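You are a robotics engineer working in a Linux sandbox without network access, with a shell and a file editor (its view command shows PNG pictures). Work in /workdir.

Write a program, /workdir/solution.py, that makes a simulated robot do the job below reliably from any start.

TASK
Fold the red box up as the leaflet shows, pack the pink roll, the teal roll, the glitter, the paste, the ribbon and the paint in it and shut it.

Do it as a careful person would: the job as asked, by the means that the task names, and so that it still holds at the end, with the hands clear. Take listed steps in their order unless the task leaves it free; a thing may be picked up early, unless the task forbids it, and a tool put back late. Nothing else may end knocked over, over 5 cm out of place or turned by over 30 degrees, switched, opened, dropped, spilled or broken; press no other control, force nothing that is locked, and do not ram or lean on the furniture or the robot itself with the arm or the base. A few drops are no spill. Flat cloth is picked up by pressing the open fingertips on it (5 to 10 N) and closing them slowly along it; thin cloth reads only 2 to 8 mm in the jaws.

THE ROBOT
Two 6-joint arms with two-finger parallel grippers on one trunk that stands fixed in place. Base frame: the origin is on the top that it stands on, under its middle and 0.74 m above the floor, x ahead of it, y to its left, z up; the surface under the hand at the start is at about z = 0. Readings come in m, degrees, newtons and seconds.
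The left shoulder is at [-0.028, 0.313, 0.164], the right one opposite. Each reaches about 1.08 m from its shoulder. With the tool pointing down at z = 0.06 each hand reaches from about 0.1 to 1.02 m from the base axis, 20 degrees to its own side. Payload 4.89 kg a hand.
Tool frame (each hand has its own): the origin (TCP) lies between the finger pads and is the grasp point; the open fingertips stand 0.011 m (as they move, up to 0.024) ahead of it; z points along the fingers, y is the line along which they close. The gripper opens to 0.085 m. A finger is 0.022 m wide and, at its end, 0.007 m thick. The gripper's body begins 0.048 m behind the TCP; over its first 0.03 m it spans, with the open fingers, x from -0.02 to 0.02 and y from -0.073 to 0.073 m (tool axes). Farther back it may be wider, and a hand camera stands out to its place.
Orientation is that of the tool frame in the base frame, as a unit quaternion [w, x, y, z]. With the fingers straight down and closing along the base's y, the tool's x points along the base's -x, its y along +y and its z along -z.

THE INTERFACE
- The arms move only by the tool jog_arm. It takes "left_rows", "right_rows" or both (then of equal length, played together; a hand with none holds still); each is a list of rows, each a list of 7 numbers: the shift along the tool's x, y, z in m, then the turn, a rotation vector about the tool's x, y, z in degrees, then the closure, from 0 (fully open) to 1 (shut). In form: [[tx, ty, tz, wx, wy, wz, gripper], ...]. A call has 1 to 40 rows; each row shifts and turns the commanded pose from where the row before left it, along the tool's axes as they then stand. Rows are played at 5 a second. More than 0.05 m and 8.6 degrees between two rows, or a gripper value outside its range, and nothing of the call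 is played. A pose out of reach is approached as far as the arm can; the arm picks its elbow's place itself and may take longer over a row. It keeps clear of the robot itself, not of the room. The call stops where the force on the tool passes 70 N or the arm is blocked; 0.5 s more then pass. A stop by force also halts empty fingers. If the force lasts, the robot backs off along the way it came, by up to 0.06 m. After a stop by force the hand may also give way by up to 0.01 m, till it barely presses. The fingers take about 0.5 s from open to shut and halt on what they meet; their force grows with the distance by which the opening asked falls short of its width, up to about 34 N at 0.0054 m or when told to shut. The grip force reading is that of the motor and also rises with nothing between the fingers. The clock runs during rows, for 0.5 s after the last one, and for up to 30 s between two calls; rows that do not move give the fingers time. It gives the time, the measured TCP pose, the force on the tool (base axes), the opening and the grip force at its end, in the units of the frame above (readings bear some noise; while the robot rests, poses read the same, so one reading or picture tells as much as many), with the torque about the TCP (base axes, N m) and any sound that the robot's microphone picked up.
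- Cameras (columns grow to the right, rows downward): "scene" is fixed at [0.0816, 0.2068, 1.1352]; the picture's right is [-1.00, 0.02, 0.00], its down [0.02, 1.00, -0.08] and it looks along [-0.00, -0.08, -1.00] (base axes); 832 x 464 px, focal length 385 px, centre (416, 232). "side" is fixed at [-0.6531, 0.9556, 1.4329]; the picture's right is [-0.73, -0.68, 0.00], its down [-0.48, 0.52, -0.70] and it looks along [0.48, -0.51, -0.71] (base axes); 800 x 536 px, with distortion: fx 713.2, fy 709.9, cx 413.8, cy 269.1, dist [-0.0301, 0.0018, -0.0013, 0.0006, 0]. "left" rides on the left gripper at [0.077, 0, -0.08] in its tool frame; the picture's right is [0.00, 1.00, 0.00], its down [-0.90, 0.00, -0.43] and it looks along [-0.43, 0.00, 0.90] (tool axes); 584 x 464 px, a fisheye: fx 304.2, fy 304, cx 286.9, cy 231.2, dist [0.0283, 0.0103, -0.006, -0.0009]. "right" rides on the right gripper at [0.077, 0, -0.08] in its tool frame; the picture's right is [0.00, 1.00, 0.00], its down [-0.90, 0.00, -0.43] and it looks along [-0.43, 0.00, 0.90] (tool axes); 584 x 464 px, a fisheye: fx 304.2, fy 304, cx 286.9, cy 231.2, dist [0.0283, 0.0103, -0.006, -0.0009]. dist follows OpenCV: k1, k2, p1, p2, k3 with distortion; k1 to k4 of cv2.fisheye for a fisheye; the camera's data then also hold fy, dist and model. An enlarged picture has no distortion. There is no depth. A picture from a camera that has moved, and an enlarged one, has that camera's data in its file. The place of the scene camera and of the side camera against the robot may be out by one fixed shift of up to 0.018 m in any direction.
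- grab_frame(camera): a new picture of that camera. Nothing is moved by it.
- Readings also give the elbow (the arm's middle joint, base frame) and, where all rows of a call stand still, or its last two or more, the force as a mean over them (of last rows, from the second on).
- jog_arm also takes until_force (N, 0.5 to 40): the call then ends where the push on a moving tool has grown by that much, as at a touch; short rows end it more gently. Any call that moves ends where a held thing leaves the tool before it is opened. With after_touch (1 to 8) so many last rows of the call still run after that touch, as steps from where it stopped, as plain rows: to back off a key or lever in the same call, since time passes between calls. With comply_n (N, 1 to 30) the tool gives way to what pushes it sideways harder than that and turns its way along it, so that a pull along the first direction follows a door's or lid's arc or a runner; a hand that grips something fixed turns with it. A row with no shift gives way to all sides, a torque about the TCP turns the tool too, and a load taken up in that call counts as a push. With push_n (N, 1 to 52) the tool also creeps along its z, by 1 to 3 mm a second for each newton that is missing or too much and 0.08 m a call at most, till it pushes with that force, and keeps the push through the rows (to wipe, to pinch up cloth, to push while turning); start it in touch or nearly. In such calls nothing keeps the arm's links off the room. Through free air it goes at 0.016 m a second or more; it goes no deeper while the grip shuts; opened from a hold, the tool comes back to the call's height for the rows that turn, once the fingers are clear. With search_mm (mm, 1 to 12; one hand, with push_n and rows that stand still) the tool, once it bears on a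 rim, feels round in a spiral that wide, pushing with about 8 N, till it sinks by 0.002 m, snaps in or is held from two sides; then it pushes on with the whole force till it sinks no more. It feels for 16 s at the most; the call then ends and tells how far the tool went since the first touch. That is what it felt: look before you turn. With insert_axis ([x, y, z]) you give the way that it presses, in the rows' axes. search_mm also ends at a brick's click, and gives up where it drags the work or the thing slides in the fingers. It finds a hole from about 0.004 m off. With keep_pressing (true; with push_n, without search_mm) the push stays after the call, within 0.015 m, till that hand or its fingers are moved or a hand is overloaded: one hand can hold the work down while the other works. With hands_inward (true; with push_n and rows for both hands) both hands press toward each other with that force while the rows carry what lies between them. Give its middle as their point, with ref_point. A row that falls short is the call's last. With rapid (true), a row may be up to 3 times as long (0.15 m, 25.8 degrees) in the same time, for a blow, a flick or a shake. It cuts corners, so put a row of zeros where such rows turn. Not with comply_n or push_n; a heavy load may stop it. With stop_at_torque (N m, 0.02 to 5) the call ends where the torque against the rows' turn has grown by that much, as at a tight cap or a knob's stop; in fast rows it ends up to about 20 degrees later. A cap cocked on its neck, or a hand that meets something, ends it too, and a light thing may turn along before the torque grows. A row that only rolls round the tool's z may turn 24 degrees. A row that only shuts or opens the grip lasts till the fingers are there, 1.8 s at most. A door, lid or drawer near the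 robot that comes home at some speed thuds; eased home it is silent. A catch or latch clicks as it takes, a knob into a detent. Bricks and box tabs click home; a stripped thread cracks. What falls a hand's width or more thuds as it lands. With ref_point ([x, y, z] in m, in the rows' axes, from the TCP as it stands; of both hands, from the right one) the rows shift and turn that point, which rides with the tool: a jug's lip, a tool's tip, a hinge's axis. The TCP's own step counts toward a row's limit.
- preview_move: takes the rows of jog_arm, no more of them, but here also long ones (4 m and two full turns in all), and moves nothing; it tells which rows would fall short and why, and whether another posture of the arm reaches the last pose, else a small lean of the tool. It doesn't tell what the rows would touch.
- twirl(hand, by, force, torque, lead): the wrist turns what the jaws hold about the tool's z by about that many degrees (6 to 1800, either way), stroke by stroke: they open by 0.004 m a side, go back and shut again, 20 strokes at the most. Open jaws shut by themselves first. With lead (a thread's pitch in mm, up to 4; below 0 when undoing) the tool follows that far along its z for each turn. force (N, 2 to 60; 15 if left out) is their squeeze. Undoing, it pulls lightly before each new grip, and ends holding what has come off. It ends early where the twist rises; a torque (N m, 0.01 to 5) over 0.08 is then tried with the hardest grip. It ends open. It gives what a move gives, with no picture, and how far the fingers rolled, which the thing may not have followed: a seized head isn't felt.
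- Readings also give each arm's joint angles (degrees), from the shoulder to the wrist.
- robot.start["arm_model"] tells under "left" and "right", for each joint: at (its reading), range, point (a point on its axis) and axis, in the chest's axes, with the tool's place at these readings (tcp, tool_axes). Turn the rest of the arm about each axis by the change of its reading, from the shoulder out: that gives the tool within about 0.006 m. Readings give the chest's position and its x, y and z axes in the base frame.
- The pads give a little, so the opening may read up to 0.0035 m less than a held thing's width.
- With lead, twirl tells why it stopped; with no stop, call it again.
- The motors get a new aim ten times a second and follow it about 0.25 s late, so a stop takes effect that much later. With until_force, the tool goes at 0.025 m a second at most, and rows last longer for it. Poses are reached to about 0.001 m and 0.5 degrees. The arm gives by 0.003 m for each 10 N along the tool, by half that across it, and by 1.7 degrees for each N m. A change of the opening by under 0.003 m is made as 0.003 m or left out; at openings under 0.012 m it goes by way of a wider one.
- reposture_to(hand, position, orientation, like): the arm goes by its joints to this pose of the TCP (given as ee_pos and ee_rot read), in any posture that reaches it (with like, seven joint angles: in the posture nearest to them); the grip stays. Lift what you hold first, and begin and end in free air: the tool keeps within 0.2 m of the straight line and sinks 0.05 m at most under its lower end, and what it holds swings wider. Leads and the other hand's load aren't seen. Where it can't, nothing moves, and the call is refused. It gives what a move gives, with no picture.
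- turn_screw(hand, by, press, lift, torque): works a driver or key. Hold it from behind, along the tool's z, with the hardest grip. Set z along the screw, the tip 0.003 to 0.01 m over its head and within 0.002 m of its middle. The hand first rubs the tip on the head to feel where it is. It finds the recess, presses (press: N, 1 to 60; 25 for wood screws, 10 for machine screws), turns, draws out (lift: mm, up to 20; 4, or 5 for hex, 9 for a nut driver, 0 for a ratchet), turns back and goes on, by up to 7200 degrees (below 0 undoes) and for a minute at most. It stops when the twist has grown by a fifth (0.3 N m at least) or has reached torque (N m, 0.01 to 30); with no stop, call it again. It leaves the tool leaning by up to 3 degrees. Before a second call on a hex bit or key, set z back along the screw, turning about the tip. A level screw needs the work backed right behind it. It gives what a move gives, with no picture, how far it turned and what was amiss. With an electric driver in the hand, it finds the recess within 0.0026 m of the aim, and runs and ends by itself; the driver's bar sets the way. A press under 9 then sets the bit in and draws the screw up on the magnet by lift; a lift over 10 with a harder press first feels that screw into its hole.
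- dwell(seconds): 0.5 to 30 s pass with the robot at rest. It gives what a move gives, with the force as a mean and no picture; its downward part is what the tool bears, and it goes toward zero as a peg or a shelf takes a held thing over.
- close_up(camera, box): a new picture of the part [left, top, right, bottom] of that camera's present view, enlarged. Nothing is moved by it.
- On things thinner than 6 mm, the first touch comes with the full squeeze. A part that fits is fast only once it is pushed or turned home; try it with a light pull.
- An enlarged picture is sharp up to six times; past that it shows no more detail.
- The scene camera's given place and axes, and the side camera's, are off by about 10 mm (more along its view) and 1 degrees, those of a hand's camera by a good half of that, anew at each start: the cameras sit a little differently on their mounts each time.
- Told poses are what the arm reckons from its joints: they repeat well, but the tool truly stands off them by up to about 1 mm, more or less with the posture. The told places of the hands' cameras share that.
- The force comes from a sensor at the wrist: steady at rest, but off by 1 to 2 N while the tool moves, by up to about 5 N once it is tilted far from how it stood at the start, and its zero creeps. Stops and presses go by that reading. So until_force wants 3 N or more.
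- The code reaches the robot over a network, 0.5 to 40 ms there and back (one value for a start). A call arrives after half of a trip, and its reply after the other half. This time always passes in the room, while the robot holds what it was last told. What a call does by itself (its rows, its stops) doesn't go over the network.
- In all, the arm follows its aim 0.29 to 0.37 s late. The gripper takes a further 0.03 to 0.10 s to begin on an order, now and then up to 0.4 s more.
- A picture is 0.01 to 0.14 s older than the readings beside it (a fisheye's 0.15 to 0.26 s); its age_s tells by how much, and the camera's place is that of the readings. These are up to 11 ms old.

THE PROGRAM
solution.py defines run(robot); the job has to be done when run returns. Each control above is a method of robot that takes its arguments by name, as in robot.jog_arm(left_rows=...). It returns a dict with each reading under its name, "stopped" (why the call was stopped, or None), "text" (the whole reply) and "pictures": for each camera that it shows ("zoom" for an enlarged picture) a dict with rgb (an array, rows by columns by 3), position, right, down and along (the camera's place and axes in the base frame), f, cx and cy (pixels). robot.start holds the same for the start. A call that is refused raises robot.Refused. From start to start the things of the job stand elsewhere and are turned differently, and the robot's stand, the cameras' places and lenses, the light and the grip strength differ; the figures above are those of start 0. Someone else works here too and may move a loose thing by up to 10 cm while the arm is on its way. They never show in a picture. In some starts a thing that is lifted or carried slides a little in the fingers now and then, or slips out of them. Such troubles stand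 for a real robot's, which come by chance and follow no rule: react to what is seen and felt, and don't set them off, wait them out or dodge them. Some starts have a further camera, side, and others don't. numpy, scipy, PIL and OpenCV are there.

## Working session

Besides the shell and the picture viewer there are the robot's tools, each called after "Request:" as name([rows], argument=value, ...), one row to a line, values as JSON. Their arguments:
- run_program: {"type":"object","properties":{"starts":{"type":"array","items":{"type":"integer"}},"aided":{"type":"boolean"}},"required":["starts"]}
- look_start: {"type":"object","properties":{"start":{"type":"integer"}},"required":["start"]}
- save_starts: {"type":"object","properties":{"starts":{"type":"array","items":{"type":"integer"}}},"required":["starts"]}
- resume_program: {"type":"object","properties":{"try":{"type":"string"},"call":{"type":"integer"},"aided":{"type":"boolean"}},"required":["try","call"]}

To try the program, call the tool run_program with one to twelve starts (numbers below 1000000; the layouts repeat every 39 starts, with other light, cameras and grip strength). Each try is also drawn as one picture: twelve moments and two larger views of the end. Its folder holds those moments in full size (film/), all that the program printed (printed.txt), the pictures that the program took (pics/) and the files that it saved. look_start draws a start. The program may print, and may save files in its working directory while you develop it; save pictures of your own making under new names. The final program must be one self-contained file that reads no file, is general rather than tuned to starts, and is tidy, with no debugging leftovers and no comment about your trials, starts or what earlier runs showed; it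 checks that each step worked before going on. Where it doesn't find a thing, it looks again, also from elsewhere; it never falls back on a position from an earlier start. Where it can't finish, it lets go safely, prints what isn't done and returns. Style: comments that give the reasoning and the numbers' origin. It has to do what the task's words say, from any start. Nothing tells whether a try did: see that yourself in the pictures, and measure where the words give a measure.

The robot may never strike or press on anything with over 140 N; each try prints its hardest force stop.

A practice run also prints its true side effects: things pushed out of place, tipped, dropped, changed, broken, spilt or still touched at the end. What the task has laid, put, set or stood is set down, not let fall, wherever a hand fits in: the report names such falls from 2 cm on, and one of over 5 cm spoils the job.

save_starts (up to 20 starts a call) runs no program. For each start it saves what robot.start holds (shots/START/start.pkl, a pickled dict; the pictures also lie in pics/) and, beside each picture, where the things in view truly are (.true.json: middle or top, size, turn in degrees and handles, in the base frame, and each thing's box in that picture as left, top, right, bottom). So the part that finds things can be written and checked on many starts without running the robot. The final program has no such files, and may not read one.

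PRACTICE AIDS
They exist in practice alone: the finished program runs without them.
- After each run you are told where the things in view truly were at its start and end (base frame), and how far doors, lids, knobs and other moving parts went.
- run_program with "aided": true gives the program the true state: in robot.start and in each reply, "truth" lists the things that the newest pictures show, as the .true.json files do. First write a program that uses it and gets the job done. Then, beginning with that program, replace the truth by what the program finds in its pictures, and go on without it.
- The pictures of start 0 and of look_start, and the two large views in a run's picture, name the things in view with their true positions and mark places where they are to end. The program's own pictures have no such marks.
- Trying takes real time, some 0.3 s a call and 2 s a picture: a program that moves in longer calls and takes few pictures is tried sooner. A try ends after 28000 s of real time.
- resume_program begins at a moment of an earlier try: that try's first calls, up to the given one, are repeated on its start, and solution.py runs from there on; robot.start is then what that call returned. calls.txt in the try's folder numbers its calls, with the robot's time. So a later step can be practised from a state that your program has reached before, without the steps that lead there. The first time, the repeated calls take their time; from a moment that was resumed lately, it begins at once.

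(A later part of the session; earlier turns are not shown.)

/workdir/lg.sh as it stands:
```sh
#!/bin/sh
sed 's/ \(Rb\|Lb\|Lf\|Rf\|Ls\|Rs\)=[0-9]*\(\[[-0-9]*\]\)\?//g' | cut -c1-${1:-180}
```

Request:
run_program(starts=[20,21,22,23,24,25,26,27], aided=true)

```text
start 20: the program ran to its end; ended at 703 s after 333 calls; force stops 0; side effects: none; picture: runs/051_start20/film.png
truly, at the start (base frame, m): red box middle [0.184, 0.062, 0.002], turned -95.0 degrees; roll middle [0.076, -0.135, 0.017], turned -90.0 degrees; red box inside top [0.185, 0.062, 0.003], turned -95.0 degrees; roll middle [0.075, -0.211, 0.017], turned -90.0 degrees; glitter middle [0.148, -0.135, 0.018], turned -90.0 degrees; paste middle [0.147, -0.211, 0.018], turned -90.0 degrees; ribbon middle [0.22, -0.135, 0.017], turned -90.0 degrees; paint middle [0.219, -0.211, 0.017], turned -90.0 degrees; crimper leaflet middle [0.634, -0.15, 0.633], turned -90.0 degrees; red box right lid wing middle [0.367, -0.054, 0.002], turned to 0.0 degrees (shut 90.0, open 0.0); red box lid middle [0.372, 0.047, 0.002], turned to 0.0 degrees (shut 90.0, open 0.0); red box lid flap middle [0.459, 0.04, 0.002], turned to 0.0 degrees (shut 90.0, open 0.0); red box right back ear middle [0.271, -0.057, 0.002], turned to 0.0 degrees (shut 90.0, open 0.0); red box back wall middle [0.281, 0.054, 0.002], turned to -0.0 degrees (shut 90.0, open 0.0); red box left lid wing middle [0.383, 0.148, 0.002], turned to 0.0 degrees (shut 90.0, open 0.0); red box left back ear middle [0.289, 0.166, 0.002], turned to 0.0 degrees (shut 90.0, open 0.0)
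truly, at the end (base frame, m): red box middle [0.263, 0.058, 0.002], turned -99.0 degrees; roll middle [0.276, 0.113, 0.012], turned -129.0 degrees; red box inside top [0.264, 0.058, 0.003], turned -99.0 degrees; roll middle [0.259, 0.0, 0.012], turned -54.0 degrees; glitter middle [0.234, 0.091, 0.013], turned -85.0 degrees; paste middle [0.225, 0.036, 0.013], turned -85.0 degrees; ribbon middle [0.31, 0.084, 0.012], turned -83.0 degrees; paint middle [0.305, 0.023, 0.012], turned -99.0 degrees; red box right lid wing middle [0.374, -0.045, 0.098], turned to 83.1 degrees (shut 90.0, open 0.0); red box lid flap middle [0.417, 0.034, 0.167], turned to 53.9 degrees (shut 90.0, open 0.0); red box right side middle [0.249, -0.028, 0.027], turned to 88.8 degrees (shut 90.0, open 0.0); red box right back ear middle [0.325, -0.011, 0.028], turned to 82.6 degrees (shut 90.0, open 0.0); red box lid middle [0.403, 0.036, 0.088], turned to 38.7 degrees (shut 90.0, open 0.0); red box wall top middle [0.195, 0.068, 0.053], turned to 78.1 degrees (shut 90.0, open 0.0); red box left lid wing middle [0.399, 0.122, 0.098], turned to 83.9 degrees (shut 90.0, open 0.0); red box right front ear middle [0.186, 0.011, 0.028], turned to 89.6 degrees (shut 90.0, open 0.0)
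truly, parts that move: red box right lid wing turns from 90 (shut) to 0 (open) degrees: 0 at the start, 0 to 145.3 on the way, 83.1 at the end; red box lid turns from 90 (shut) to 0 (open) degrees: 0 at the start, -0.1 to 74.1 on the way, 38.7 at the end; red box lid flap turns from 90 (shut) to 0 (open) degrees: 0 at the start, -22.4 to 95.3 on the way, 53.9 at the end; red box right back ear turns from 90 (shut) to 0 (open) degrees: 0 at the start, -10.6 to 144.3 on the way, 82.6 at the end; red box back wall turns from 90 (shut) to 0 (open) degrees: -0 at the start, -0 to 25.3 on the way, 25.3 at the end; red box left lid wing turns from 90 (shut) to 0 (open) degrees: 0 at the start, 0 to 146.5 on the way, 83.9 at the end; red box left back ear turns from 90 (shut) to 0 (open) degrees: 0 at the start, -0.5 to 141.2 on the way, 81.5 at the end; red box right side turns from 90 (shut) to 0 (open) degrees: -0 at the start, -0 to 139.7 on the way, 88.8 at the end
Not done: shutting the lid (it did not work in 4 tries), nor anything after it

start 21: the program ran to its end; ended at 549 s after 260 calls; force stops 0; side effects: none; picture: runs/051_start21/film.png
truly, at the start (base frame, m): red box middle [0.15, 0.065, 0.002], turned -89.0 degrees; roll middle [0.064, -0.14, 0.017], turned -96.0 degrees; red box inside top [0.152, 0.065, 0.003], turned -89.0 degrees; roll middle [0.057, -0.216, 0.017], turned -96.0 degrees; glitter middle [0.136, -0.147, 0.018], turned -96.0 degrees; paste middle [0.129, -0.223, 0.018], turned -96.0 degrees; ribbon middle [0.208, -0.154, 0.017], turned -96.0 degrees; paint middle [0.201, -0.23, 0.017], turned -96.0 degrees; red box right lid wing middle [0.344, -0.034, 0.002], turned to 0.0 degrees (shut 90.0, open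 0.0); red box lid flap middle [0.427, 0.069, 0.002], turned to 0.0 degrees (shut 90.0, open 0.0); red box lid middle [0.339, 0.068, 0.002], turned to 0.0 degrees (shut 90.0, open 0.0); red box right back ear middle [0.248, -0.046, 0.002], turned to 0.0 degrees (shut 90.0, open 0.0); red box back wall middle [0.247, 0.066, 0.002], turned to -0.0 degrees (shut 90.0, open 0.0); crimper leaflet middle [0.634, -0.15, 0.633], turned -90.0 degrees; red box left lid wing middle [0.341, 0.169, 0.002], turned to 0.0 degrees (shut 90.0, open 0.0); red box right side middle [0.152, -0.047, 0.002], turned to -0.0 degrees (shut 90.0, open 0.0)
truly, at the end (base frame, m): red box middle [0.27, 0.066, 0.002], turned -94.0 degrees; roll middle [0.278, 0.122, 0.012], turned -129.0 degrees; red box inside top [0.271, 0.065, 0.003], turned -94.0 degrees; roll middle [0.269, 0.009, 0.012], turned -54.0 degrees; glitter middle [0.238, 0.098, 0.013], turned -84.0 degrees; paste middle [0.233, 0.042, 0.013], turned -84.0 degrees; ribbon middle [0.316, 0.099, 0.012], turned -84.0 degrees; paint middle [0.312, 0.039, 0.012], turned -94.0 degrees; red box right lid wing middle [0.268, -0.017, 0.031], turned to 87.9 degrees (shut 90.0, open 0.0); red box right side middle [0.263, -0.021, 0.027], turned to 89.6 degrees (shut 90.0, open 0.0); red box right back ear middle [0.333, 0.002, 0.027], turned to 89.7 degrees (shut 90.0, open 0.0); red box wall top middle [0.201, 0.071, 0.053], turned to 78.5 degrees (shut 90.0, open 0.0); red box lid middle [0.277, 0.065, 0.05], turned to 94.4 degrees (shut 90.0, open 0.0); red box right front ear middle [0.197, 0.014, 0.027], turned to 89.6 degrees (shut 90.0, open 0.0); red box inner wall middle [0.205, 0.071, 0.029], turned to 100.6 degrees (shut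 90.0, open 0.0); red box lid flap middle [0.21, 0.07, 0.027], turned to 85.4 degrees (shut 90.0, open 0.0)
truly, parts that move: red box right lid wing turns from 90 (shut) to 0 (open) degrees: 0 at the start, 0 to 147.6 on the way, 87.9 at the end; red box lid flap turns from 90 (shut) to 0 (open) degrees: 0 at the start, -21 to 104.5 on the way, 85.4 at the end; red box lid turns from 90 (shut) to 0 (open) degrees: 0 at the start, -1.8 to 94.4 on the way, 94.4 at the end; red box right back ear turns from 90 (shut) to 0 (open) degrees: 0 at the start, -16.4 to 145 on the way, 89.7 at the end; red box back wall turns from 90 (shut) to 0 (open) degrees: -0 at the start, -0 to 38.3 on the way, 38.1 at the end; red box left lid wing turns from 90 (shut) to 0 (open) degrees: 0 at the start, 0 to 147.9 on the way, 86.9 at the end; red box right side turns from 90 (shut) to 0 (open) degrees: -0 at the start, -0 to 142.1 on the way, 89.6 at the end; red box left back ear turns from 90 (shut) to 0 (open) degrees: 0 at the start, -0.5 to 146 on the way, 84.4 at the end
The box is folded, packed and shut.

start 22: the program ran to its end; ended at 602 s after 285 calls; force stops 0; side effects: none; picture: runs/051_start22/film.png
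truly, at the start (base frame, m): red box middle [0.173, 0.077, 0.002], turned -96.0 degrees; roll middle [0.083, -0.123, 0.017], turned -102.0 degrees; red box inside top [0.174, 0.077, 0.003], turned -96.0 degrees; roll middle [0.068, -0.197, 0.017], turned -102.0 degrees; glitter middle [0.153, -0.137, 0.018], turned -102.0 degrees; paste middle [0.138, -0.211, 0.018], turned -102.0 degrees; ribbon middle [0.224, -0.151, 0.017], turned -102.0 degrees; paint middle [0.209, -0.226, 0.017], turned -102.0 degrees; red box right lid wing middle [0.354, -0.043, 0.002], turned to 0.0 degrees (shut 90.0, open 0.0); crimper leaflet middle [0.634, -0.15, 0.633], turned -90.0 degrees; red box lid middle [0.361, 0.058, 0.002], turned to 0.0 degrees (shut 90.0, open 0.0); red box lid flap middle [0.448, 0.049, 0.002], turned to 0.0 degrees (shut 90.0, open 0.0); red box right back ear middle [0.258, -0.044, 0.002], turned to 0.0 degrees (shut 90.0, open 0.0); red box back wall middle [0.269, 0.067, 0.002], turned to -0.0 degrees (shut 90.0, open 0.0); red box left lid wing middle [0.374, 0.158, 0.002], turned to 0.0 degrees (shut 90.0, open 0.0); red box left back ear middle [0.28, 0.179, 0.002], turned to 0.0 degrees (shut 90.0, open 0.0)
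truly, at the end (base frame, m): red box middle [0.269, 0.067, 0.002], turned -92.0 degrees; roll middle [0.276, 0.125, 0.012], turned -149.0 degrees; red box inside top [0.271, 0.067, 0.003], turned -92.0 degrees; roll middle [0.273, 0.01, 0.012], turned -43.0 degrees; glitter middle [0.237, 0.098, 0.013], turned -88.0 degrees; paste middle [0.237, 0.041, 0.013], turned -88.0 degrees; ribbon middle [0.315, 0.099, 0.012], turned -88.0 degrees; paint middle [0.316, 0.036, 0.012], turned -92.0 degrees; red box right lid wing middle [0.271, -0.016, 0.031], turned to 88.0 degrees (shut 90.0, open 0.0); red box right side middle [0.266, -0.019, 0.027], turned to 90.0 degrees (shut 90.0, open 0.0); red box right back ear middle [0.335, 0.006, 0.027], turned to 89.5 degrees (shut 90.0, open 0.0); red box wall top middle [0.201, 0.07, 0.053], turned to 80.8 degrees (shut 90.0, open 0.0); red box lid middle [0.276, 0.067, 0.05], turned to 94.3 degrees (shut 90.0, open 0.0); red box right front ear middle [0.199, 0.013, 0.027], turned to 89.6 degrees (shut 90.0, open 0.0); red box inner wall middle [0.205, 0.07, 0.028], turned to 98.4 degrees (shut 90.0, open 0.0); red box lid flap middle [0.209, 0.07, 0.027], turned to 85.4 degrees (shut 90.0, open 0.0)
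truly, parts that move: red box right lid wing turns from 90 (shut) to 0 (open) degrees: 0 at the start, -0.2 to 147.4 on the way, 88 at the end; red box lid turns from 90 (shut) to 0 (open) degrees: 0 at the start, -0.1 to 94.3 on the way, 94.3 at the end; red box lid flap turns from 90 (shut) to 0 (open) degrees: 0 at the start, -17.3 to 103.6 on the way, 85.4 at the end; red box right back ear turns from 90 (shut) to 0 (open) degrees: 0 at the start, -11.1 to 143.2 on the way, 89.5 at the end; red box back wall turns from 90 (shut) to 0 (open) degrees: -0 at the start, -0 to 27.3 on the way, 27.3 at the end; red box left lid wing turns from 90 (shut) to 0 (open) degrees: 0 at the start, 0 to 147.4 on the way, 88.4 at the end; red box left back ear turns from 90 (shut) to 0 (open) degrees: 0 at the start, -0.4 to 140.9 on the way, 82.1 at the end; red box right side turns from 90 (shut) to 0 (open) degrees: -0 at the start, -0 to 140 on the way, 90 at the end
The box is folded, packed and shut.

start 23: the program ran to its end; ended at 556 s after 262 calls; force stops 0; side effects: none; picture: runs/051_start23/film.png
truly, at the start (base frame, m): red box middle [0.173, 0.098, 0.002], turned -119.0 degrees; roll middle [0.045, -0.158, 0.017], turned -79.0 degrees; red box inside top [0.174, 0.097, 0.003], turned -119.0 degrees; roll middle [0.06, -0.232, 0.017], turned -79.0 degrees; glitter middle [0.115, -0.144, 0.018], turned -79.0 degrees; paste middle [0.13, -0.218, 0.018], turned -79.0 degrees; ribbon middle [0.186, -0.129, 0.017], turned -79.0 degrees; paint middle [0.201, -0.204, 0.017], turned -79.0 degrees; crimper leaflet middle [0.634, -0.15, 0.633], turned -90.0 degrees; red box lid flap middle [0.415, -0.036, 0.002], turned to 0.0 degrees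 (shut 90.0, open 0.0); red box lid middle [0.339, 0.006, 0.002], turned to 0.0 degrees (shut 90.0, open 0.0); red box right lid wing middle [0.292, -0.084, 0.002], turned to 0.0 degrees (shut 90.0, open 0.0); red box left lid wing middle [0.39, 0.093, 0.002], turned to 0.0 degrees (shut 90.0, open 0.0); red box back wall middle [0.258, 0.051, 0.002], turned to -0.0 degrees (shut 90.0, open 0.0); red box right back ear middle [0.203, -0.047, 0.002], turned to 0.0 degrees (shut 90.0, open 0.0); red box left back ear middle [0.311, 0.149, 0.002], turned to 0.0 degrees (shut 90.0, open 0.0)
truly, at the end (base frame, m): red box middle [0.268, 0.066, 0.002], turned -93.0 degrees; roll middle [0.276, 0.122, 0.012], turned -123.0 degrees; red box inside top [0.27, 0.066, 0.003], turned -93.0 degrees; roll middle [0.271, 0.008, 0.012], turned -50.0 degrees; glitter middle [0.236, 0.095, 0.013], turned -66.0 degrees; paste middle [0.236, 0.038, 0.013], turned -66.0 degrees; ribbon middle [0.315, 0.097, 0.012], turned -65.0 degrees; paint middle [0.315, 0.036, 0.012], turned -93.0 degrees; red box right lid wing middle [0.269, -0.017, 0.03], turned to 88.0 degrees (shut 90.0, open 0.0); red box right side middle [0.264, -0.021, 0.027], turned to 89.7 degrees (shut 90.0, open 0.0); red box right back ear middle [0.334, 0.005, 0.027], turned to 89.5 degrees (shut 90.0, open 0.0); red box wall top middle [0.2, 0.069, 0.053], turned to 84.7 degrees (shut 90.0, open 0.0); red box lid middle [0.275, 0.066, 0.05], turned to 94.7 degrees (shut 90.0, open 0.0); red box right front ear middle [0.197, 0.012, 0.027], turned to 89.6 degrees (shut 90.0, open 0.0); red box inner wall middle [0.203, 0.069, 0.028], turned to 95.2 degrees (shut 90.0, open 0.0); red box lid flap middle [0.208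, 0.069, 0.026], turned to 84.2 degrees (shut 90.0, open 0.0)
truly, parts that move: red box lid flap turns from 90 (shut) to 0 (open) degrees: 0 at the start, -20.4 to 97.4 on the way, 84.2 at the end; red box lid turns from 90 (shut) to 0 (open) degrees: 0 at the start, -0.1 to 94.7 on the way, 94.7 at the end; red box right lid wing turns from 90 (shut) to 0 (open) degrees: 0 at the start, -0.2 to 145.8 on the way, 88 at the end; red box left lid wing turns from 90 (shut) to 0 (open) degrees: 0 at the start, 0 to 148 on the way, 87.2 at the end; red box back wall turns from 90 (shut) to 0 (open) degrees: -0 at the start, -0 to 32.7 on the way, 32.7 at the end; red box right back ear turns from 90 (shut) to 0 (open) degrees: 0 at the start, -13.1 to 145.2 on the way, 89.5 at the end; red box left back ear turns from 90 (shut) to 0 (open) degrees: 0 at the start, -2.2 to 142.8 on the way, 83.7 at the end; red box right side turns from 90 (shut) to 0 (open) degrees: -0 at the start, -0 to 140.9 on the way, 89.7 at the end
The box is folded, packed and shut.

start 24: the program ran to its end; ended at 529 s after 251 calls; force stops 0; side effects: none; picture: runs/051_start24/film.png
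truly, at the start (base frame, m): red box middle [0.183, 0.091, 0.002], turned -92.0 degrees; roll middle [0.056, -0.129, 0.017], turned -95.0 degrees; red box inside top [0.185, 0.091, 0.003], turned -92.0 degrees; roll middle [0.05, -0.205, 0.017], turned -95.0 degrees; glitter middle [0.128, -0.135, 0.018], turned -95.0 degrees; paste middle [0.121, -0.211, 0.018], turned -95.0 degrees; ribbon middle [0.2, -0.142, 0.017], turned -95.0 degrees; paint middle [0.193, -0.218, 0.017], turned -95.0 degrees; red box right lid wing middle [0.372, -0.017, 0.002], turned to 0.0 degrees (shut 90.0, open 0.0); red box right back ear middle [0.276, -0.025, 0.002], turned to 0.0 degrees (shut 90.0, open 0.0); red box lid middle [0.373, 0.084, 0.002], turned to 0.0 degrees (shut 90.0, open 0.0); red box lid flap middle [0.46, 0.081, 0.002], turned to 0.0 degrees (shut 90.0, open 0.0); red box back wall middle [0.281, 0.087, 0.002], turned to -0.0 degrees (shut 90.0, open 0.0); red box right side middle [0.179, -0.021, 0.002], turned to -0.0 degrees (shut 90.0, open 0.0); red box left lid wing middle [0.379, 0.185, 0.002], turned to 0.0 degrees (shut 90.0, open 0.0); crimper leaflet middle [0.634, -0.15, 0.633], turned -90.0 degrees
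truly, at the end (base frame, m): red box middle [0.273, 0.064, 0.002], turned -91.0 degrees; roll middle [0.28, 0.124, 0.012], turned -127.0 degrees; red box inside top [0.275, 0.064, 0.003], turned -91.0 degrees; roll middle [0.279, 0.006, 0.012], turned -22.0 degrees; glitter middle [0.24, 0.094, 0.013], turned -81.0 degrees; paste middle [0.243, 0.037, 0.013], turned -80.0 degrees; ribbon middle [0.317, 0.097, 0.012], turned -83.0 degrees; paint middle [0.322, 0.037, 0.012], turned -90.0 degrees; red box right lid wing middle [0.276, -0.019, 0.031], turned to 87.9 degrees (shut 90.0, open 0.0); red box right side middle [0.272, -0.023, 0.027], turned to 89.6 degrees (shut 90.0, open 0.0); red box right back ear middle [0.341, 0.004, 0.027], turned to 89.6 degrees (shut 90.0, open 0.0); red box wall top middle [0.205, 0.065, 0.053], turned to 83.2 degrees (shut 90.0, open 0.0); red box lid middle [0.28, 0.064, 0.05], turned to 94.5 degrees (shut 90.0, open 0.0); red box right front ear middle [0.204, 0.008, 0.027], turned to 89.6 degrees (shut 90.0, open 0.0); red box inner wall middle [0.208, 0.065, 0.028], turned to 96.5 degrees (shut 90.0, open 0.0); red box lid flap middle [0.213, 0.065, 0.026], turned to 84.6 degrees (shut 90.0, open 0.0)
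truly, parts that move: red box right lid wing turns from 90 (shut) to 0 (open) degrees: 0 at the start, -0.2 to 148.2 on the way, 87.9 at the end; red box right back ear turns from 90 (shut) to 0 (open) degrees: 0 at the start, -13.4 to 141.9 on the way, 89.6 at the end; red box lid turns from 90 (shut) to 0 (open) degrees: 0 at the start, -0.1 to 94.5 on the way, 94.5 at the end; red box lid flap turns from 90 (shut) to 0 (open) degrees: 0 at the start, -21.3 to 96.7 on the way, 84.6 at the end; red box back wall turns from 90 (shut) to 0 (open) degrees: -0 at the start, -0 to 32.7 on the way, 32.7 at the end; red box right side turns from 90 (shut) to 0 (open) degrees: -0 at the start, -0 to 141.1 on the way, 89.6 at the end; red box left lid wing turns from 90 (shut) to 0 (open) degrees: 0 at the start, 0 to 147.7 on the way, 87.5 at the end; red box left back ear turns from 90 (shut) to 0 (open) degrees: 0 at the start, -3.6 to 145.3 on the way, 83.5 at the end
The box is folded, packed and shut.

start 25: the program ran to its end; ended at 531 s after 248 calls; force stops 0; side effects: none; picture: runs/051_start25/film.png
truly, at the start (base frame, m): red box middle [0.153, 0.064, 0.002], turned -84.0 degrees; roll middle [0.072, -0.151, 0.017], turned -87.0 degrees; red box inside top [0.154, 0.065, 0.003], turned -84.0 degrees; roll middle [0.077, -0.226, 0.017], turned -87.0 degrees; glitter middle [0.144, -0.146, 0.018], turned -87.0 degrees; paste middle [0.148, -0.222, 0.018], turned -87.0 degrees; ribbon middle [0.216, -0.142, 0.017], turned -87.0 degrees; paint middle [0.22, -0.218, 0.017], turned -87.0 degrees; crimper leaflet middle [0.634, -0.15, 0.633], turned -90.0 degrees; red box right lid wing middle [0.354, -0.017, 0.002], turned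 to 0.0 degrees (shut 90.0, open 0.0); red box right back ear middle [0.26, -0.037, 0.002], turned to 0.0 degrees (shut 90.0, open 0.0); red box lid middle [0.341, 0.084, 0.002], turned to 0.0 degrees (shut 90.0, open 0.0); red box lid flap middle [0.428, 0.093, 0.002], turned to 0.0 degrees (shut 90.0, open 0.0); red box back wall middle [0.249, 0.074, 0.002], turned to -0.0 degrees (shut 90.0, open 0.0); red box right side middle [0.164, -0.047, 0.002], turned to -0.0 degrees (shut 90.0, open 0.0); red box left lid wing middle [0.334, 0.185, 0.002], turned to 0.0 degrees (shut 90.0, open 0.0)
truly, at the end (base frame, m): red box middle [0.272, 0.068, 0.002], turned -91.0 degrees; roll middle [0.279, 0.125, 0.012], turned -117.0 degrees; red box inside top [0.274, 0.068, 0.003], turned -91.0 degrees; glitter middle [0.239, 0.096, 0.013], turned -73.0 degrees; paste middle [0.24, 0.039, 0.013], turned -72.0 degrees; ribbon middle [0.318, 0.1, 0.012], turned -73.0 degrees; paint middle [0.32, 0.04, 0.012], turned -90.0 degrees; red box right lid wing middle [0.275, -0.015, 0.031], turned to 88.0 degrees (shut 90.0, open 0.0); red box right side middle [0.271, -0.019, 0.027], turned to 89.9 degrees (shut 90.0, open 0.0); red box wall top middle [0.204, 0.069, 0.053], turned to 80.8 degrees (shut 90.0, open 0.0); red box lid middle [0.279, 0.067, 0.05], turned to 94.2 degrees (shut 90.0, open 0.0); red box inner wall middle [0.208, 0.069, 0.028], turned to 98.5 degrees (shut 90.0, open 0.0); red box lid flap middle [0.212, 0.069, 0.027], turned to 85.4 degrees (shut 90.0, open 0.0); red box front wall middle [0.201, 0.069, 0.027], turned to 89.5 degrees (shut 90.0, open 0.0); red box left lid wing middle [0.279, 0.15, 0.031], turned to 88.0 degrees (shut 90.0, open 0.0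); red box left side middle [0.274, 0.154, 0.027], turned to 90.0 degrees (shut 90.0, open 0.0)
truly, parts that move: red box right lid wing turns from 90 (shut) to 0 (open) degrees: 0 at the start, 0 to 147.3 on the way, 88 at the end; red box right back ear turns from 90 (shut) to 0 (open) degrees: 0 at the start, -12.1 to 142.4 on the way, 89.5 at the end; red box lid turns from 90 (shut) to 0 (open) degrees: 0 at the start, -0.2 to 94.2 on the way, 94.2 at the end; red box lid flap turns from 90 (shut) to 0 (open) degrees: 0 at the start, -22 to 102.9 on the way, 85.4 at the end; red box back wall turns from 90 (shut) to 0 (open) degrees: -0 at the start, -0 to 27.6 on the way, 27.6 at the end; red box right side turns from 90 (shut) to 0 (open) degrees: -0 at the start, -0 to 140.4 on the way, 89.9 at the end; red box left lid wing turns from 90 (shut) to 0 (open) degrees: 0 at the start, 0 to 148 on the way, 88 at the end; red box left back ear turns from 90 (shut) to 0 (open) degrees: 0 at the start, -0.5 to 141 on the way, 82.1 at the end
The box is folded, packed and shut.

start 26: the program ran to its end; ended at 576 s after 264 calls; force stops 0; side effects: none; picture: runs/051_start26/film.png
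truly, at the start (base frame, m): red box middle [0.183, 0.075, 0.002], turned -103.0 degrees; roll middle [0.079, -0.137, 0.017], turned -95.0 degrees; red box inside top [0.184, 0.075, 0.003], turned -103.0 degrees; roll middle [0.072, -0.212, 0.017], turned -95.0 degrees; glitter middle [0.15, -0.143, 0.018], turned -95.0 degrees; paste middle [0.143, -0.219, 0.018], turned -95.0 degrees; ribbon middle [0.222, -0.15, 0.017], turned -95.0 degrees; paint middle [0.215, -0.226, 0.017], turned -95.0 degrees; crimper leaflet middle [0.634, -0.15, 0.633], turned -90.0 degrees; red box lid middle [0.367, 0.032, 0.002], turned to 0.0 degrees (shut 90.0, open 0.0); red box lid flap middle [0.452, 0.012, 0.002], turned to 0.0 degrees (shut 90.0, open 0.0); red box right lid wing middle [0.347, -0.067, 0.002], turned to 0.0 degrees (shut 90.0, open 0.0); red box back wall middle [0.277, 0.053, 0.002], turned to -0.0 degrees (shut 90.0, open 0.0); board of kit goods middle [0.147, -0.181, 0.004], turned -95.0 degrees; red box left lid wing middle [0.393, 0.13, 0.002], turned to 0.0 degrees (shut 90.0, open 0.0); red box right back ear middle [0.252, -0.056, 0.002], turned to 0.0 degrees (shut 90.0, open 0.0)
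truly, at the end (base frame, m): red box middle [0.27, 0.069, 0.002], turned -92.0 degrees; roll middle [0.275, 0.125, 0.012], turned -127.0 degrees; red box inside top [0.272, 0.069, 0.003], turned -92.0 degrees; roll middle [0.271, 0.013, 0.012], turned -52.0 degrees; glitter middle [0.237, 0.101, 0.013], turned -83.0 degrees; paste middle [0.237, 0.044, 0.013], turned -82.0 degrees; ribbon middle [0.315, 0.103, 0.012], turned -83.0 degrees; paint middle [0.317, 0.043, 0.012], turned -92.0 degrees; red box right lid wing middle [0.271, -0.014, 0.031], turned to 87.9 degrees (shut 90.0, open 0.0); red box right side middle [0.267, -0.018, 0.027], turned to 89.6 degrees (shut 90.0, open 0.0); red box right back ear middle [0.336, 0.008, 0.027], turned to 89.5 degrees (shut 90.0, open 0.0); red box wall top middle [0.202, 0.072, 0.053], turned to 85.8 degrees (shut 90.0, open 0.0); red box lid middle [0.277, 0.069, 0.051], turned to 94.1 degrees (shut 90.0, open 0.0); red box right front ear middle [0.2, 0.014, 0.027], turned to 89.6 degrees (shut 90.0, open 0.0); red box lid flap middle [0.21, 0.071, 0.027], turned to 85.6 degrees (shut 90.0, open 0.0); red box inner wall middle [0.205, 0.071, 0.028], turned to 93.4 degrees (shut 90.0, open 0.0)
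truly, parts that move: red box lid turns from 90 (shut) to 0 (open) degrees: 0 at the start, -0.1 to 94.1 on the way, 94.1 at the end; red box lid flap turns from 90 (shut) to 0 (open) degrees: 0 at the start, -22.7 to 97.3 on the way, 85.6 at the end; red box right lid wing turns from 90 (shut) to 0 (open) degrees: 0 at the start, 0 to 147.6 on the way, 87.9 at the end; red box back wall turns from 90 (shut) to 0 (open) degrees: -0 at the start, -0 to 32.1 on the way, 32.1 at the end; red box left lid wing turns from 90 (shut) to 0 (open) degrees: 0 at the start, 0 to 148.8 on the way, 87.2 at the end; red box right back ear turns from 90 (shut) to 0 (open) degrees: 0 at the start, -9.2 to 143.7 on the way, 89.5 at the end; red box right side turns from 90 (shut) to 0 (open) degrees: -0 at the start, -0 to 139.1 on the way, 89.6 at the end; red box left back ear turns from 90 (shut) to 0 (open) degrees: 0 at the start, -0.5 to 143.1 on the way, 83.7 at the end
The box is folded, packed and shut.

start 27: the program ran to its end; ended at 634 s after 281 calls; force stops 0; side effects: none; picture: runs/051_start27/film.png
truly, at the start (base frame, m): red box middle [0.158, 0.075, 0.002], turned -96.0 degrees; roll middle [0.055, -0.147, 0.017], turned -89.0 degrees; red box inside top [0.159, 0.075, 0.003], turned -96.0 degrees; roll middle [0.057, -0.223, 0.017], turned -89.0 degrees; glitter middle [0.127, -0.145, 0.018], turned -89.0 degrees; paste middle [0.129, -0.221, 0.018], turned -89.0 degrees; ribbon middle [0.199, -0.143, 0.017], turned -89.0 degrees; paint middle [0.201, -0.219, 0.017], turned -89.0 degrees; crimper leaflet middle [0.634, -0.15, 0.633], turned -90.0 degrees; board of kit goods middle [0.128, -0.183, 0.004], turned -89.0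 degrees; red box right lid wing middle [0.338, -0.046, 0.002], turned to 0.0 degrees (shut 90.0, open 0.0); red box lid flap middle [0.433, 0.046, 0.002], turned to 0.0 degrees (shut 90.0, open 0.0); red box lid middle [0.346, 0.055, 0.002], turned to 0.0 degrees (shut 90.0, open 0.0); red box right back ear middle [0.242, -0.046, 0.002], turned to 0.0 degrees (shut 90.0, open 0.0); red box back wall middle [0.254, 0.065, 0.002], turned to -0.0 degrees (shut 90.0, open 0.0); red box left lid wing middle [0.36, 0.156, 0.002], turned to 0.0 degrees (shut 90.0, open 0.0)
truly, at the end (base frame, m): red box middle [0.263, 0.06, 0.002], turned -98.0 degrees; roll middle [0.274, 0.117, 0.012], turned -126.0 degrees; red box inside top [0.265, 0.06, 0.003], turned -98.0 degrees; roll middle [0.259, 0.005, 0.012], turned -53.0 degrees; glitter middle [0.233, 0.096, 0.013], turned -82.0 degrees; paste middle [0.121, -0.174, 0.027], turned -139.0 degrees; ribbon middle [0.2, -0.139, 0.017], turned -88.0 degrees; paint middle [0.202, -0.215, 0.017], turned -88.0 degrees; red box lid flap middle [0.473, 0.032, 0.139], turned to 55.8 degrees (shut 90.0, open 0.0); red box wall top middle [0.195, 0.07, 0.053], turned to 83.5 degrees (shut 90.0, open 0.0); red box inner wall middle [0.199, 0.069, 0.028], turned to 95.7 degrees (shut 90.0, open 0.0); red box front wall middle [0.192, 0.07, 0.027], turned to 89.5 degrees (shut 90.0, open 0.0); red box left front ear middle [0.203, 0.127, 0.028], turned to 89.6 degrees (shut 90.0, open 0.0); red box right front ear middle [0.187, 0.013, 0.028], turned to 89.6 degrees (shut 90.0, open 0.0); red box right lid wing middle [0.404, -0.043, 0.092], turned to 85.4 degrees (shut 90.0, open 0.0); red box left side middle [0.275, 0.147, 0.027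], turned to 89.0 degrees (shut 90.0, open 0.0)
truly, parts that move: red box right lid wing turns from 90 (shut) to 0 (open) degrees: 0 at the start, -0.1 to 148.4 on the way, 85.4 at the end; red box lid flap turns from 90 (shut) to 0 (open) degrees: 0 at the start, -21.8 to 98.5 on the way, 55.8 at the end; red box lid turns from 90 (shut) to 0 (open) degrees: 0 at the start, -0.1 to 5.9 on the way, 2.6 at the end; red box right back ear turns from 90 (shut) to 0 (open) degrees: 0 at the start, -16.7 to 144.7 on the way, 84.7 at the end; red box back wall turns from 90 (shut) to 0 (open) degrees: -0 at the start, -0 to 37.4 on the way, 37.3 at the end; red box left lid wing turns from 90 (shut) to 0 (open) degrees: 0 at the start, 0 to 148.8 on the way, 85.8 at the end; red box right side turns from 90 (shut) to 0 (open) degrees: -0 at the start, -0 to 142.2 on the way, 89 at the end; red box left back ear turns from 90 (shut) to 0 (open) degrees: 0 at the start, -0.5 to 144.5 on the way, 84.7 at the end
trying again: the paste is not to be seen
trying again: the paste is not to be seen
trying again: the paste is not to be seen
trying again: the paste is not to be seen
trying again: the paste is not to be seen
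trying again: the paste is not to be seen
trying again: the paste is not to be seen
Not done: packing the paste (it did not work in 8 tries), nor packing the ribbon, packing the paint, packing the pink roll, packing the teal roll, packing the glitter, packing the paste, shutting the lid
```

```bash
cd /workdir; for s in 21 24 ; do echo; grep "shut:\|TRUE\|PRINT\|press:" runs/051_start$s/log.txt | tail -24 | ./lg.sh 190 | sed 's/F=[^ ]* T=[^ ]* I=[^ ]* //; s/ w0.0 |/ |/'; done
```

```text
#234 513s shut:1020 l(-77.1 50.5 101.1) F(0.8 -0.9 0.6) | r(262.2 -41.6 168.9) F(-0.0 0.2 0.3) w32.8  
  #236 LOOK shut:1021 ok 249 0.02 263.7 63.6 -8.2 [263 63 -9] B=40 Lid=-0 Fl=59[62] Rw=84[85] Lw=87
#237 521s press:683 l(-76.1 50.1 52.6) F(-4.4 1.1 28.4) | r(247.7 -23.3 136.8) F(0.0 0.6 -0.2) w32.8  
#238 524s shut:1028 l(-76.0 50.0 52.6) F(-3.8 1.0 28.4) | r(49.5 -23.2 184.3) F(0.5 2.3 1.3) w33.3  
     #239 TRUE [263 63 -9] Lid=9 Fl=81 Rw=85
#240 526s shut:1028 l(-75.9 49.9 52.6) F(-3.4 0.8 28.2) | r(-10.7 -23.1 149.4) F(0.5 1.9 1.4) w32.0  
     #241 TRUE [263 62 -9] Lid=38 Fl=85 Rw=85 Lw=85
#242 528s shut:1028 l(-75.8 49.9 52.6) F(-3.3 0.5 28.0) | r(-26.6 -23.5 121.3) F(-1.0 1.1 2.4) w32.0  
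     #243 TRUE [263 62 -9] Lid=62 Fl=86 Rw=87 Lw=87
#244 530s shut:1028 l(-75.7 49.9 52.6) F(-2.4 0.4 28.1) | r(-32.9 -23.1 102.9) F(-2.7 3.5 3.4) w32.3  
     #245 TRUE [263 62 -9] Lid=69 Fl=101 Rw=87 Lw=87
#246 532s shut:1028 l(-75.6 49.9 52.5) F(-2.4 0.3 28.0) | r(-38.0 -23.7 89.2) F(-1.8 3.1 3.0) w32.3  
     #247 TRUE [264 62 -9] Lid=75 Fl=104 Rw=87
#248 534s shut:1028 l(-75.6 49.9 52.5) F(-2.3 0.3 27.9) | r(-43.5 -23.5 74.9) F(-0.9 2.1 2.4) w33.6  
     #249 TRUE [264 62 -9] Lid=82 Fl=94 Rw=87
#250 537s shut:1030 l(-74.7 48.5 52.9) F(2.6 1.6 23.1) | r(-41.3 -22.2 82.3) F(-0.7 1.8 0.2) w0.0  
     #251 TRUE [270 66 -5] Lid=84 Fl=93 Rw=88
#252 540s shut:1033 l(-74.6 48.4 52.9) F(3.2 1.3 23.0) | r(-41.2 -22.8 56.4) F(-1.1 0.4 3.5) w0.0  
     #254 TRUE [270 66 -5] Lid=94 Fl=85 Rw=88
#255 545s shut:1035 l(-74.7 48.5 52.9) F(2.8 1.2 23.1) | r(-41.2 -22.9 56.4) F(-0.2 0.6 2.6) w0.0  
#256 546s shut:1036 l(-77.6 49.4 105.9) F(0.6 -0.6 0.1) | r(-41.5 -22.7 109.2) F(-0.5 0.9 -0.1) w0.0  
#257 549s shut:1038 l(-29.7 30.3 218.8) F(-0.1 -0.6 -0.1) w85.0 | r(40.1 -130.2 150.0) F(0.2 0.4 -0.2) w0.0  
  #259 LOOK shut:1039 ok 251 0.01 268.7 68.5 -5.0 [270 66 -4] B=98 Lid=84[94] Fl=73[85] Rw=78[88] Lw=87
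PRINT The box is folded, packed and shut.

  #227 LOOK shut:1021 ok 240 0.03 263.5 60.3 -7.7 [263 59 -7] B=33[33] Lid=12[11] Fl=49[52] Rw=84[85] Lw=81[85]
#228 499s press:683 l(-73.7 47.4 53.1) F(-8.2 4.9 34.9) | r(245.6 -22.5 138.4) F(-1.8 0.4 1.2) w32.8  
#229 500s press:690 l(-73.7 47.3 53.2) F(-6.3 3.6 26.8) | r(245.6 -22.5 138.4) F(-1.7 0.6 1.1) w32.8  
#230 504s shut:1028 l(-73.4 47.1 53.2) F(-5.3 3.2 26.7) | r(49.8 -21.9 183.3) F(-1.4 0.3 1.5) w32.8  
     #231 TRUE [263 58 -8] Lid=30 Fl=58 Rw=85
#232 506s shut:1028 l(-73.3 47.0 53.2) F(-4.7 2.9 26.2) | r(-10.5 -21.5 148.6) F(-2.8 0.7 3.1) w33.1  
     #233 TRUE [263 58 -8] Lid=46 Fl=68 Rw=85
#234 509s shut:1028 l(-73.2 47.0 53.2) F(-4.2 2.5 26.3) | r(-27.4 -21.4 120.3) F(-3.6 0.9 3.8) w32.8  
     #235 TRUE [263 58 -8] Lid=64 Fl=77 Rw=87 Lw=87
#236 511s shut:1028 l(-72.9 46.8 53.2) F(-3.8 1.7 25.9) | r(-33.5 -21.6 101.9) F(-8.1 0.6 5.4) w33.1  
     #237 TRUE [264 58 -8] Lid=71 Fl=96 Rw=87 Lw=87
#238 513s shut:1028 l(-72.7 46.8 53.2) F(-3.0 1.5 25.8) | r(-38.9 -21.6 88.8) F(-7.3 0.6 4.2) w33.1  
     #239 TRUE [264 58 -7] Lid=77 Fl=97 Lw=87
#240 514s shut:1028 l(-72.6 46.7 53.2) F(-2.7 1.4 25.6) | r(-43.0 -21.8 74.0) F(-3.1 0.2 4.4) w32.8  
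     #241 TRUE [264 58 -7] Lid=82 Fl=94 Rw=88
#242 517s shut:1030 l(-71.1 46.1 52.9) F(1.2 -0.9 23.0) | r(-39.9 -21.1 81.1) F(-2.2 0.5 2.4) w0.0  
     #243 TRUE [274 63 -1] Lid=84 Fl=93 Lw=88
#244 520s shut:1033 l(-71.1 46.1 52.8) F(1.7 -1.1 22.9) | r(-40.1 -21.6 54.8) F(-2.4 1.2 3.5) w0.0  
     #246 TRUE [274 63 -1] Lid=94 Fl=85 Rw=88
#247 524s shut:1035 l(-71.1 46.1 52.8) F(1.4 -0.9 22.7) | r(-40.1 -21.6 54.5) F(-2.5 0.8 2.7) w0.0  
#248 526s shut:1036 l(-74.8 47.7 103.9) F(0.4 -1.2 -0.7) | r(-40.2 -21.7 108.0) F(-1.7 0.6 0.9) w0.0  
#249 528s shut:1038 l(-27.6 29.1 216.7) F(-0.1 -0.4 -0.5) w85.0 | r(40.4 -129.1 149.2) F(-2.0 0.6 1.0) w0.0  
  #251 LOOK shut:1039 ok 307 0.01 274.0 64.0 -1.6 [273 64 -1] B=101 Lid=78[94] Fl=78[85] Rw=75[88] Lw=81
PRINT The box is folded, packed and shut.
```

```bash
cd /workdir && for s in 20 22 ; do echo; grep "shut:\|TRUE\|PRINT" runs/051_start$s/log.txt | head -44 | ./lg.sh 170 | sed 's/F=[^ ]* T=[^ ]* I=[^ ]* //; s/ w0.0 |/ |/; s/ l([^)]*) F([^)]*)//' | awk '/TRUE/{sub(/ *#[0-9]* TRUE/,""); printf "%s\n",$0; next}{printf "\n%s",$0}' | grep -v '^$' | head -26; done
```

```text
#229 522s shut:1020 | r(252.6 -42.3 172.5) F(3.7 -2.8 -0.8) w32.8  
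  #231 LOOK shut:1021 ok 313 0.02 262.0 62.1 -8.2 [261 62 -8] B=22[25] Lid=26[22] Fl=48[53] Rw=83[84] Lw=83[84]
#233 535s shut:1028 | r(49.9 -23.4 184.9) F(4.5 -2.6 1.3) w32.8   [261 62 -8] Lid=59 Fl=64 Rw=84
#235 537s shut:1028 | r(-11.0 -23.2 149.4) F(3.6 -1.7 0.4) w32.8   [261 61 -8] Lid=72 Fl=87 Rw=84
#237 540s shut:1028 | r(-26.9 -23.0 121.4) F(3.1 -2.0 -0.6) w32.8   [261 61 -8] F=90 T=78 I=101
#239 542s shut:1028 | r(-31.7 -23.1 102.7) F(2.9 -1.8 -1.2) w32.8   [261 61 -8] F=90 T=78 I=101
#241 544s shut:1028 | r(-37.1 -22.7 89.0) F(2.3 -1.2 -1.7) w32.8   [261 61 -8] F=90 T=78 I=101
#243 545s shut:1028 | r(-43.3 -23.2 74.8) F(2.9 -0.8 -1.2) w32.8   [261 61 -8] F=90 T=78 I=101
#245 548s shut:1030 | r(-40.7 -22.4 82.7) F(3.3 -1.9 -1.0) w0.0   [261 61 -8] F=90 T=78 I=101
#247 551s shut:1033 | r(-40.6 -22.8 56.2) F(3.3 -1.7 -0.4) w0.0   [261 61 -8] F=90 T=78 I=101
#250 555s shut:1035 | r(-40.5 -22.8 56.3) F(3.1 -1.7 -0.2) w0.0  
#251 557s shut:1036 | r(-40.9 -23.2 109.9) F(3.0 -1.7 -1.3) w0.0  
#252 559s shut:1038 w84.8 | r(41.3 -130.5 149.8) F(3.0 -1.9 -0.4) w0.0  
  #254 LOOK shut:1039 ok 346 0.00 262.4 62.0 -8.7 [261 61 -8] B=26 Lid=33[32] Fl=51[54] Rw=82[83] Lw=84
#255 571s shut:1020 | r(228.2 -42.0 191.8) F(3.8 -3.1 -1.3) w32.8  
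  #257 LOOK shut:1021 ok 321 0.02 262.7 61.1 -8.5 [261 61 -8] B=28 Lid=31 Fl=48[54] Rw=81[83] Lw=84
#259 584s shut:1028 | r(49.8 -23.9 184.7) F(4.5 -1.7 0.1) w32.8   [261 61 -8] Lid=64 Fl=63 Rw=83
#261 586s shut:1028 | r(-10.5 -23.8 149.3) F(2.9 -1.7 0.7) w32.8   [261 60 -8] Lid=74 Fl=84 Rw=83
#263 589s shut:1028 | r(-26.1 -23.5 120.9) F(2.8 -1.7 -0.6) w32.8   [262 60 -8] F=90 T=78 I=101
#265 591s shut:1028 | r(-31.9 -23.6 102.4) F(3.1 -1.3 -0.9) w32.8   [262 60 -8] F=90 T=78 I=101
#267 593s shut:1028 | r(-36.6 -23.8 89.0) F(3.1 -0.6 -1.4) w32.8   [262 60 -8] F=90 T=78 I=101
#269 594s shut:1028 | r(-42.9 -23.2 74.5) F(2.7 -1.4 -1.8) w32.8   [262 60 -8] F=90 T=78 I=101
#271 597s shut:1030 | r(-40.2 -22.7 81.7) F(2.8 -1.8 -1.0) w0.0   [262 60 -8] F=90 T=78 I=101
#273 600s shut:1033 | r(-40.1 -23.8 55.9) F(3.0 -2.1 0.1) w0.0   [262 60 -8] F=90 T=78 I=101
#276 604s shut:1035 | r(-40.1 -23.8 55.9) F(3.3 -1.4 -0.3) w0.0  
#277 606s shut:1036 | r(-40.2 -23.5 108.9) F(3.1 -1.8 -1.0) w0.0  

#258 563s shut:1020 | r(246.9 -41.6 175.6) F(-0.6 2.4 0.2) w32.8  
  #260 LOOK shut:1021 ok 345 0.02 262.2 61.5 -8.4 [261 63 -8] B=24[27] Lid=25[21] Fl=48[54] Rw=85[85] Lw=85[85]
#262 576s shut:1028 | r(49.9 -22.7 183.1) F(-0.1 2.6 1.0) w32.8   [261 62 -8] Lid=41 Fl=57 Rw=85
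#264 579s shut:1028 | r(-10.2 -22.6 148.3) F(-0.0 2.1 1.6) w31.9   [261 62 -8] Lid=56 Fl=57 Rw=85
#266 581s shut:1028 | r(-26.9 -22.2 124.2) F(-2.8 0.5 9.3) w33.7   [261 62 -8] Lid=61 Fl=80 Rw=90 Lw=90
#268 583s shut:1028 | r(-34.0 -22.0 102.2) F(-5.6 0.9 4.1) w33.2   [261 62 -8] Lid=69 Fl=98 Rw=88 Lw=88
#270 585s shut:1028 | r(-38.6 -22.3 88.4) F(-5.7 3.1 3.1) w33.2   [261 62 -8] Lid=74 Fl=104 Rw=88
#272 587s shut:1028 | r(-43.9 -22.3 74.4) F(-4.3 2.1 2.3) w34.1   [262 62 -8] Lid=82 Fl=96 Rw=88
#274 591s shut:1030 | r(-41.4 -22.3 82.2) F(-1.4 1.8 1.9) w0.0   [270 67 -3] Lid=83 Fl=93 Rw=88
#276 593s shut:1033 | r(-41.8 -22.2 55.0) F(-0.6 2.1 1.7) w0.0   [270 67 -2] Lid=94 Fl=86 Rw=88
#279 598s shut:1035 | r(-41.8 -22.2 55.0) F(-0.7 2.0 1.4) w0.0  
#280 600s shut:1036 | r(-42.2 -22.4 108.9) F(-1.2 1.3 0.5) w0.0  
#281 602s shut:1038 w84.7 | r(39.7 -130.5 149.1) F(-0.8 2.7 0.1) w0.0  
  #283 LOOK shut:1039 ok 262 0.01 269.9 67.0 -3.0 [269 67 -2] B=99 Lid=83[94] Fl=74[85] Rw=78[88] Lw=85
PRINT The box is folded, packed and shut.
```

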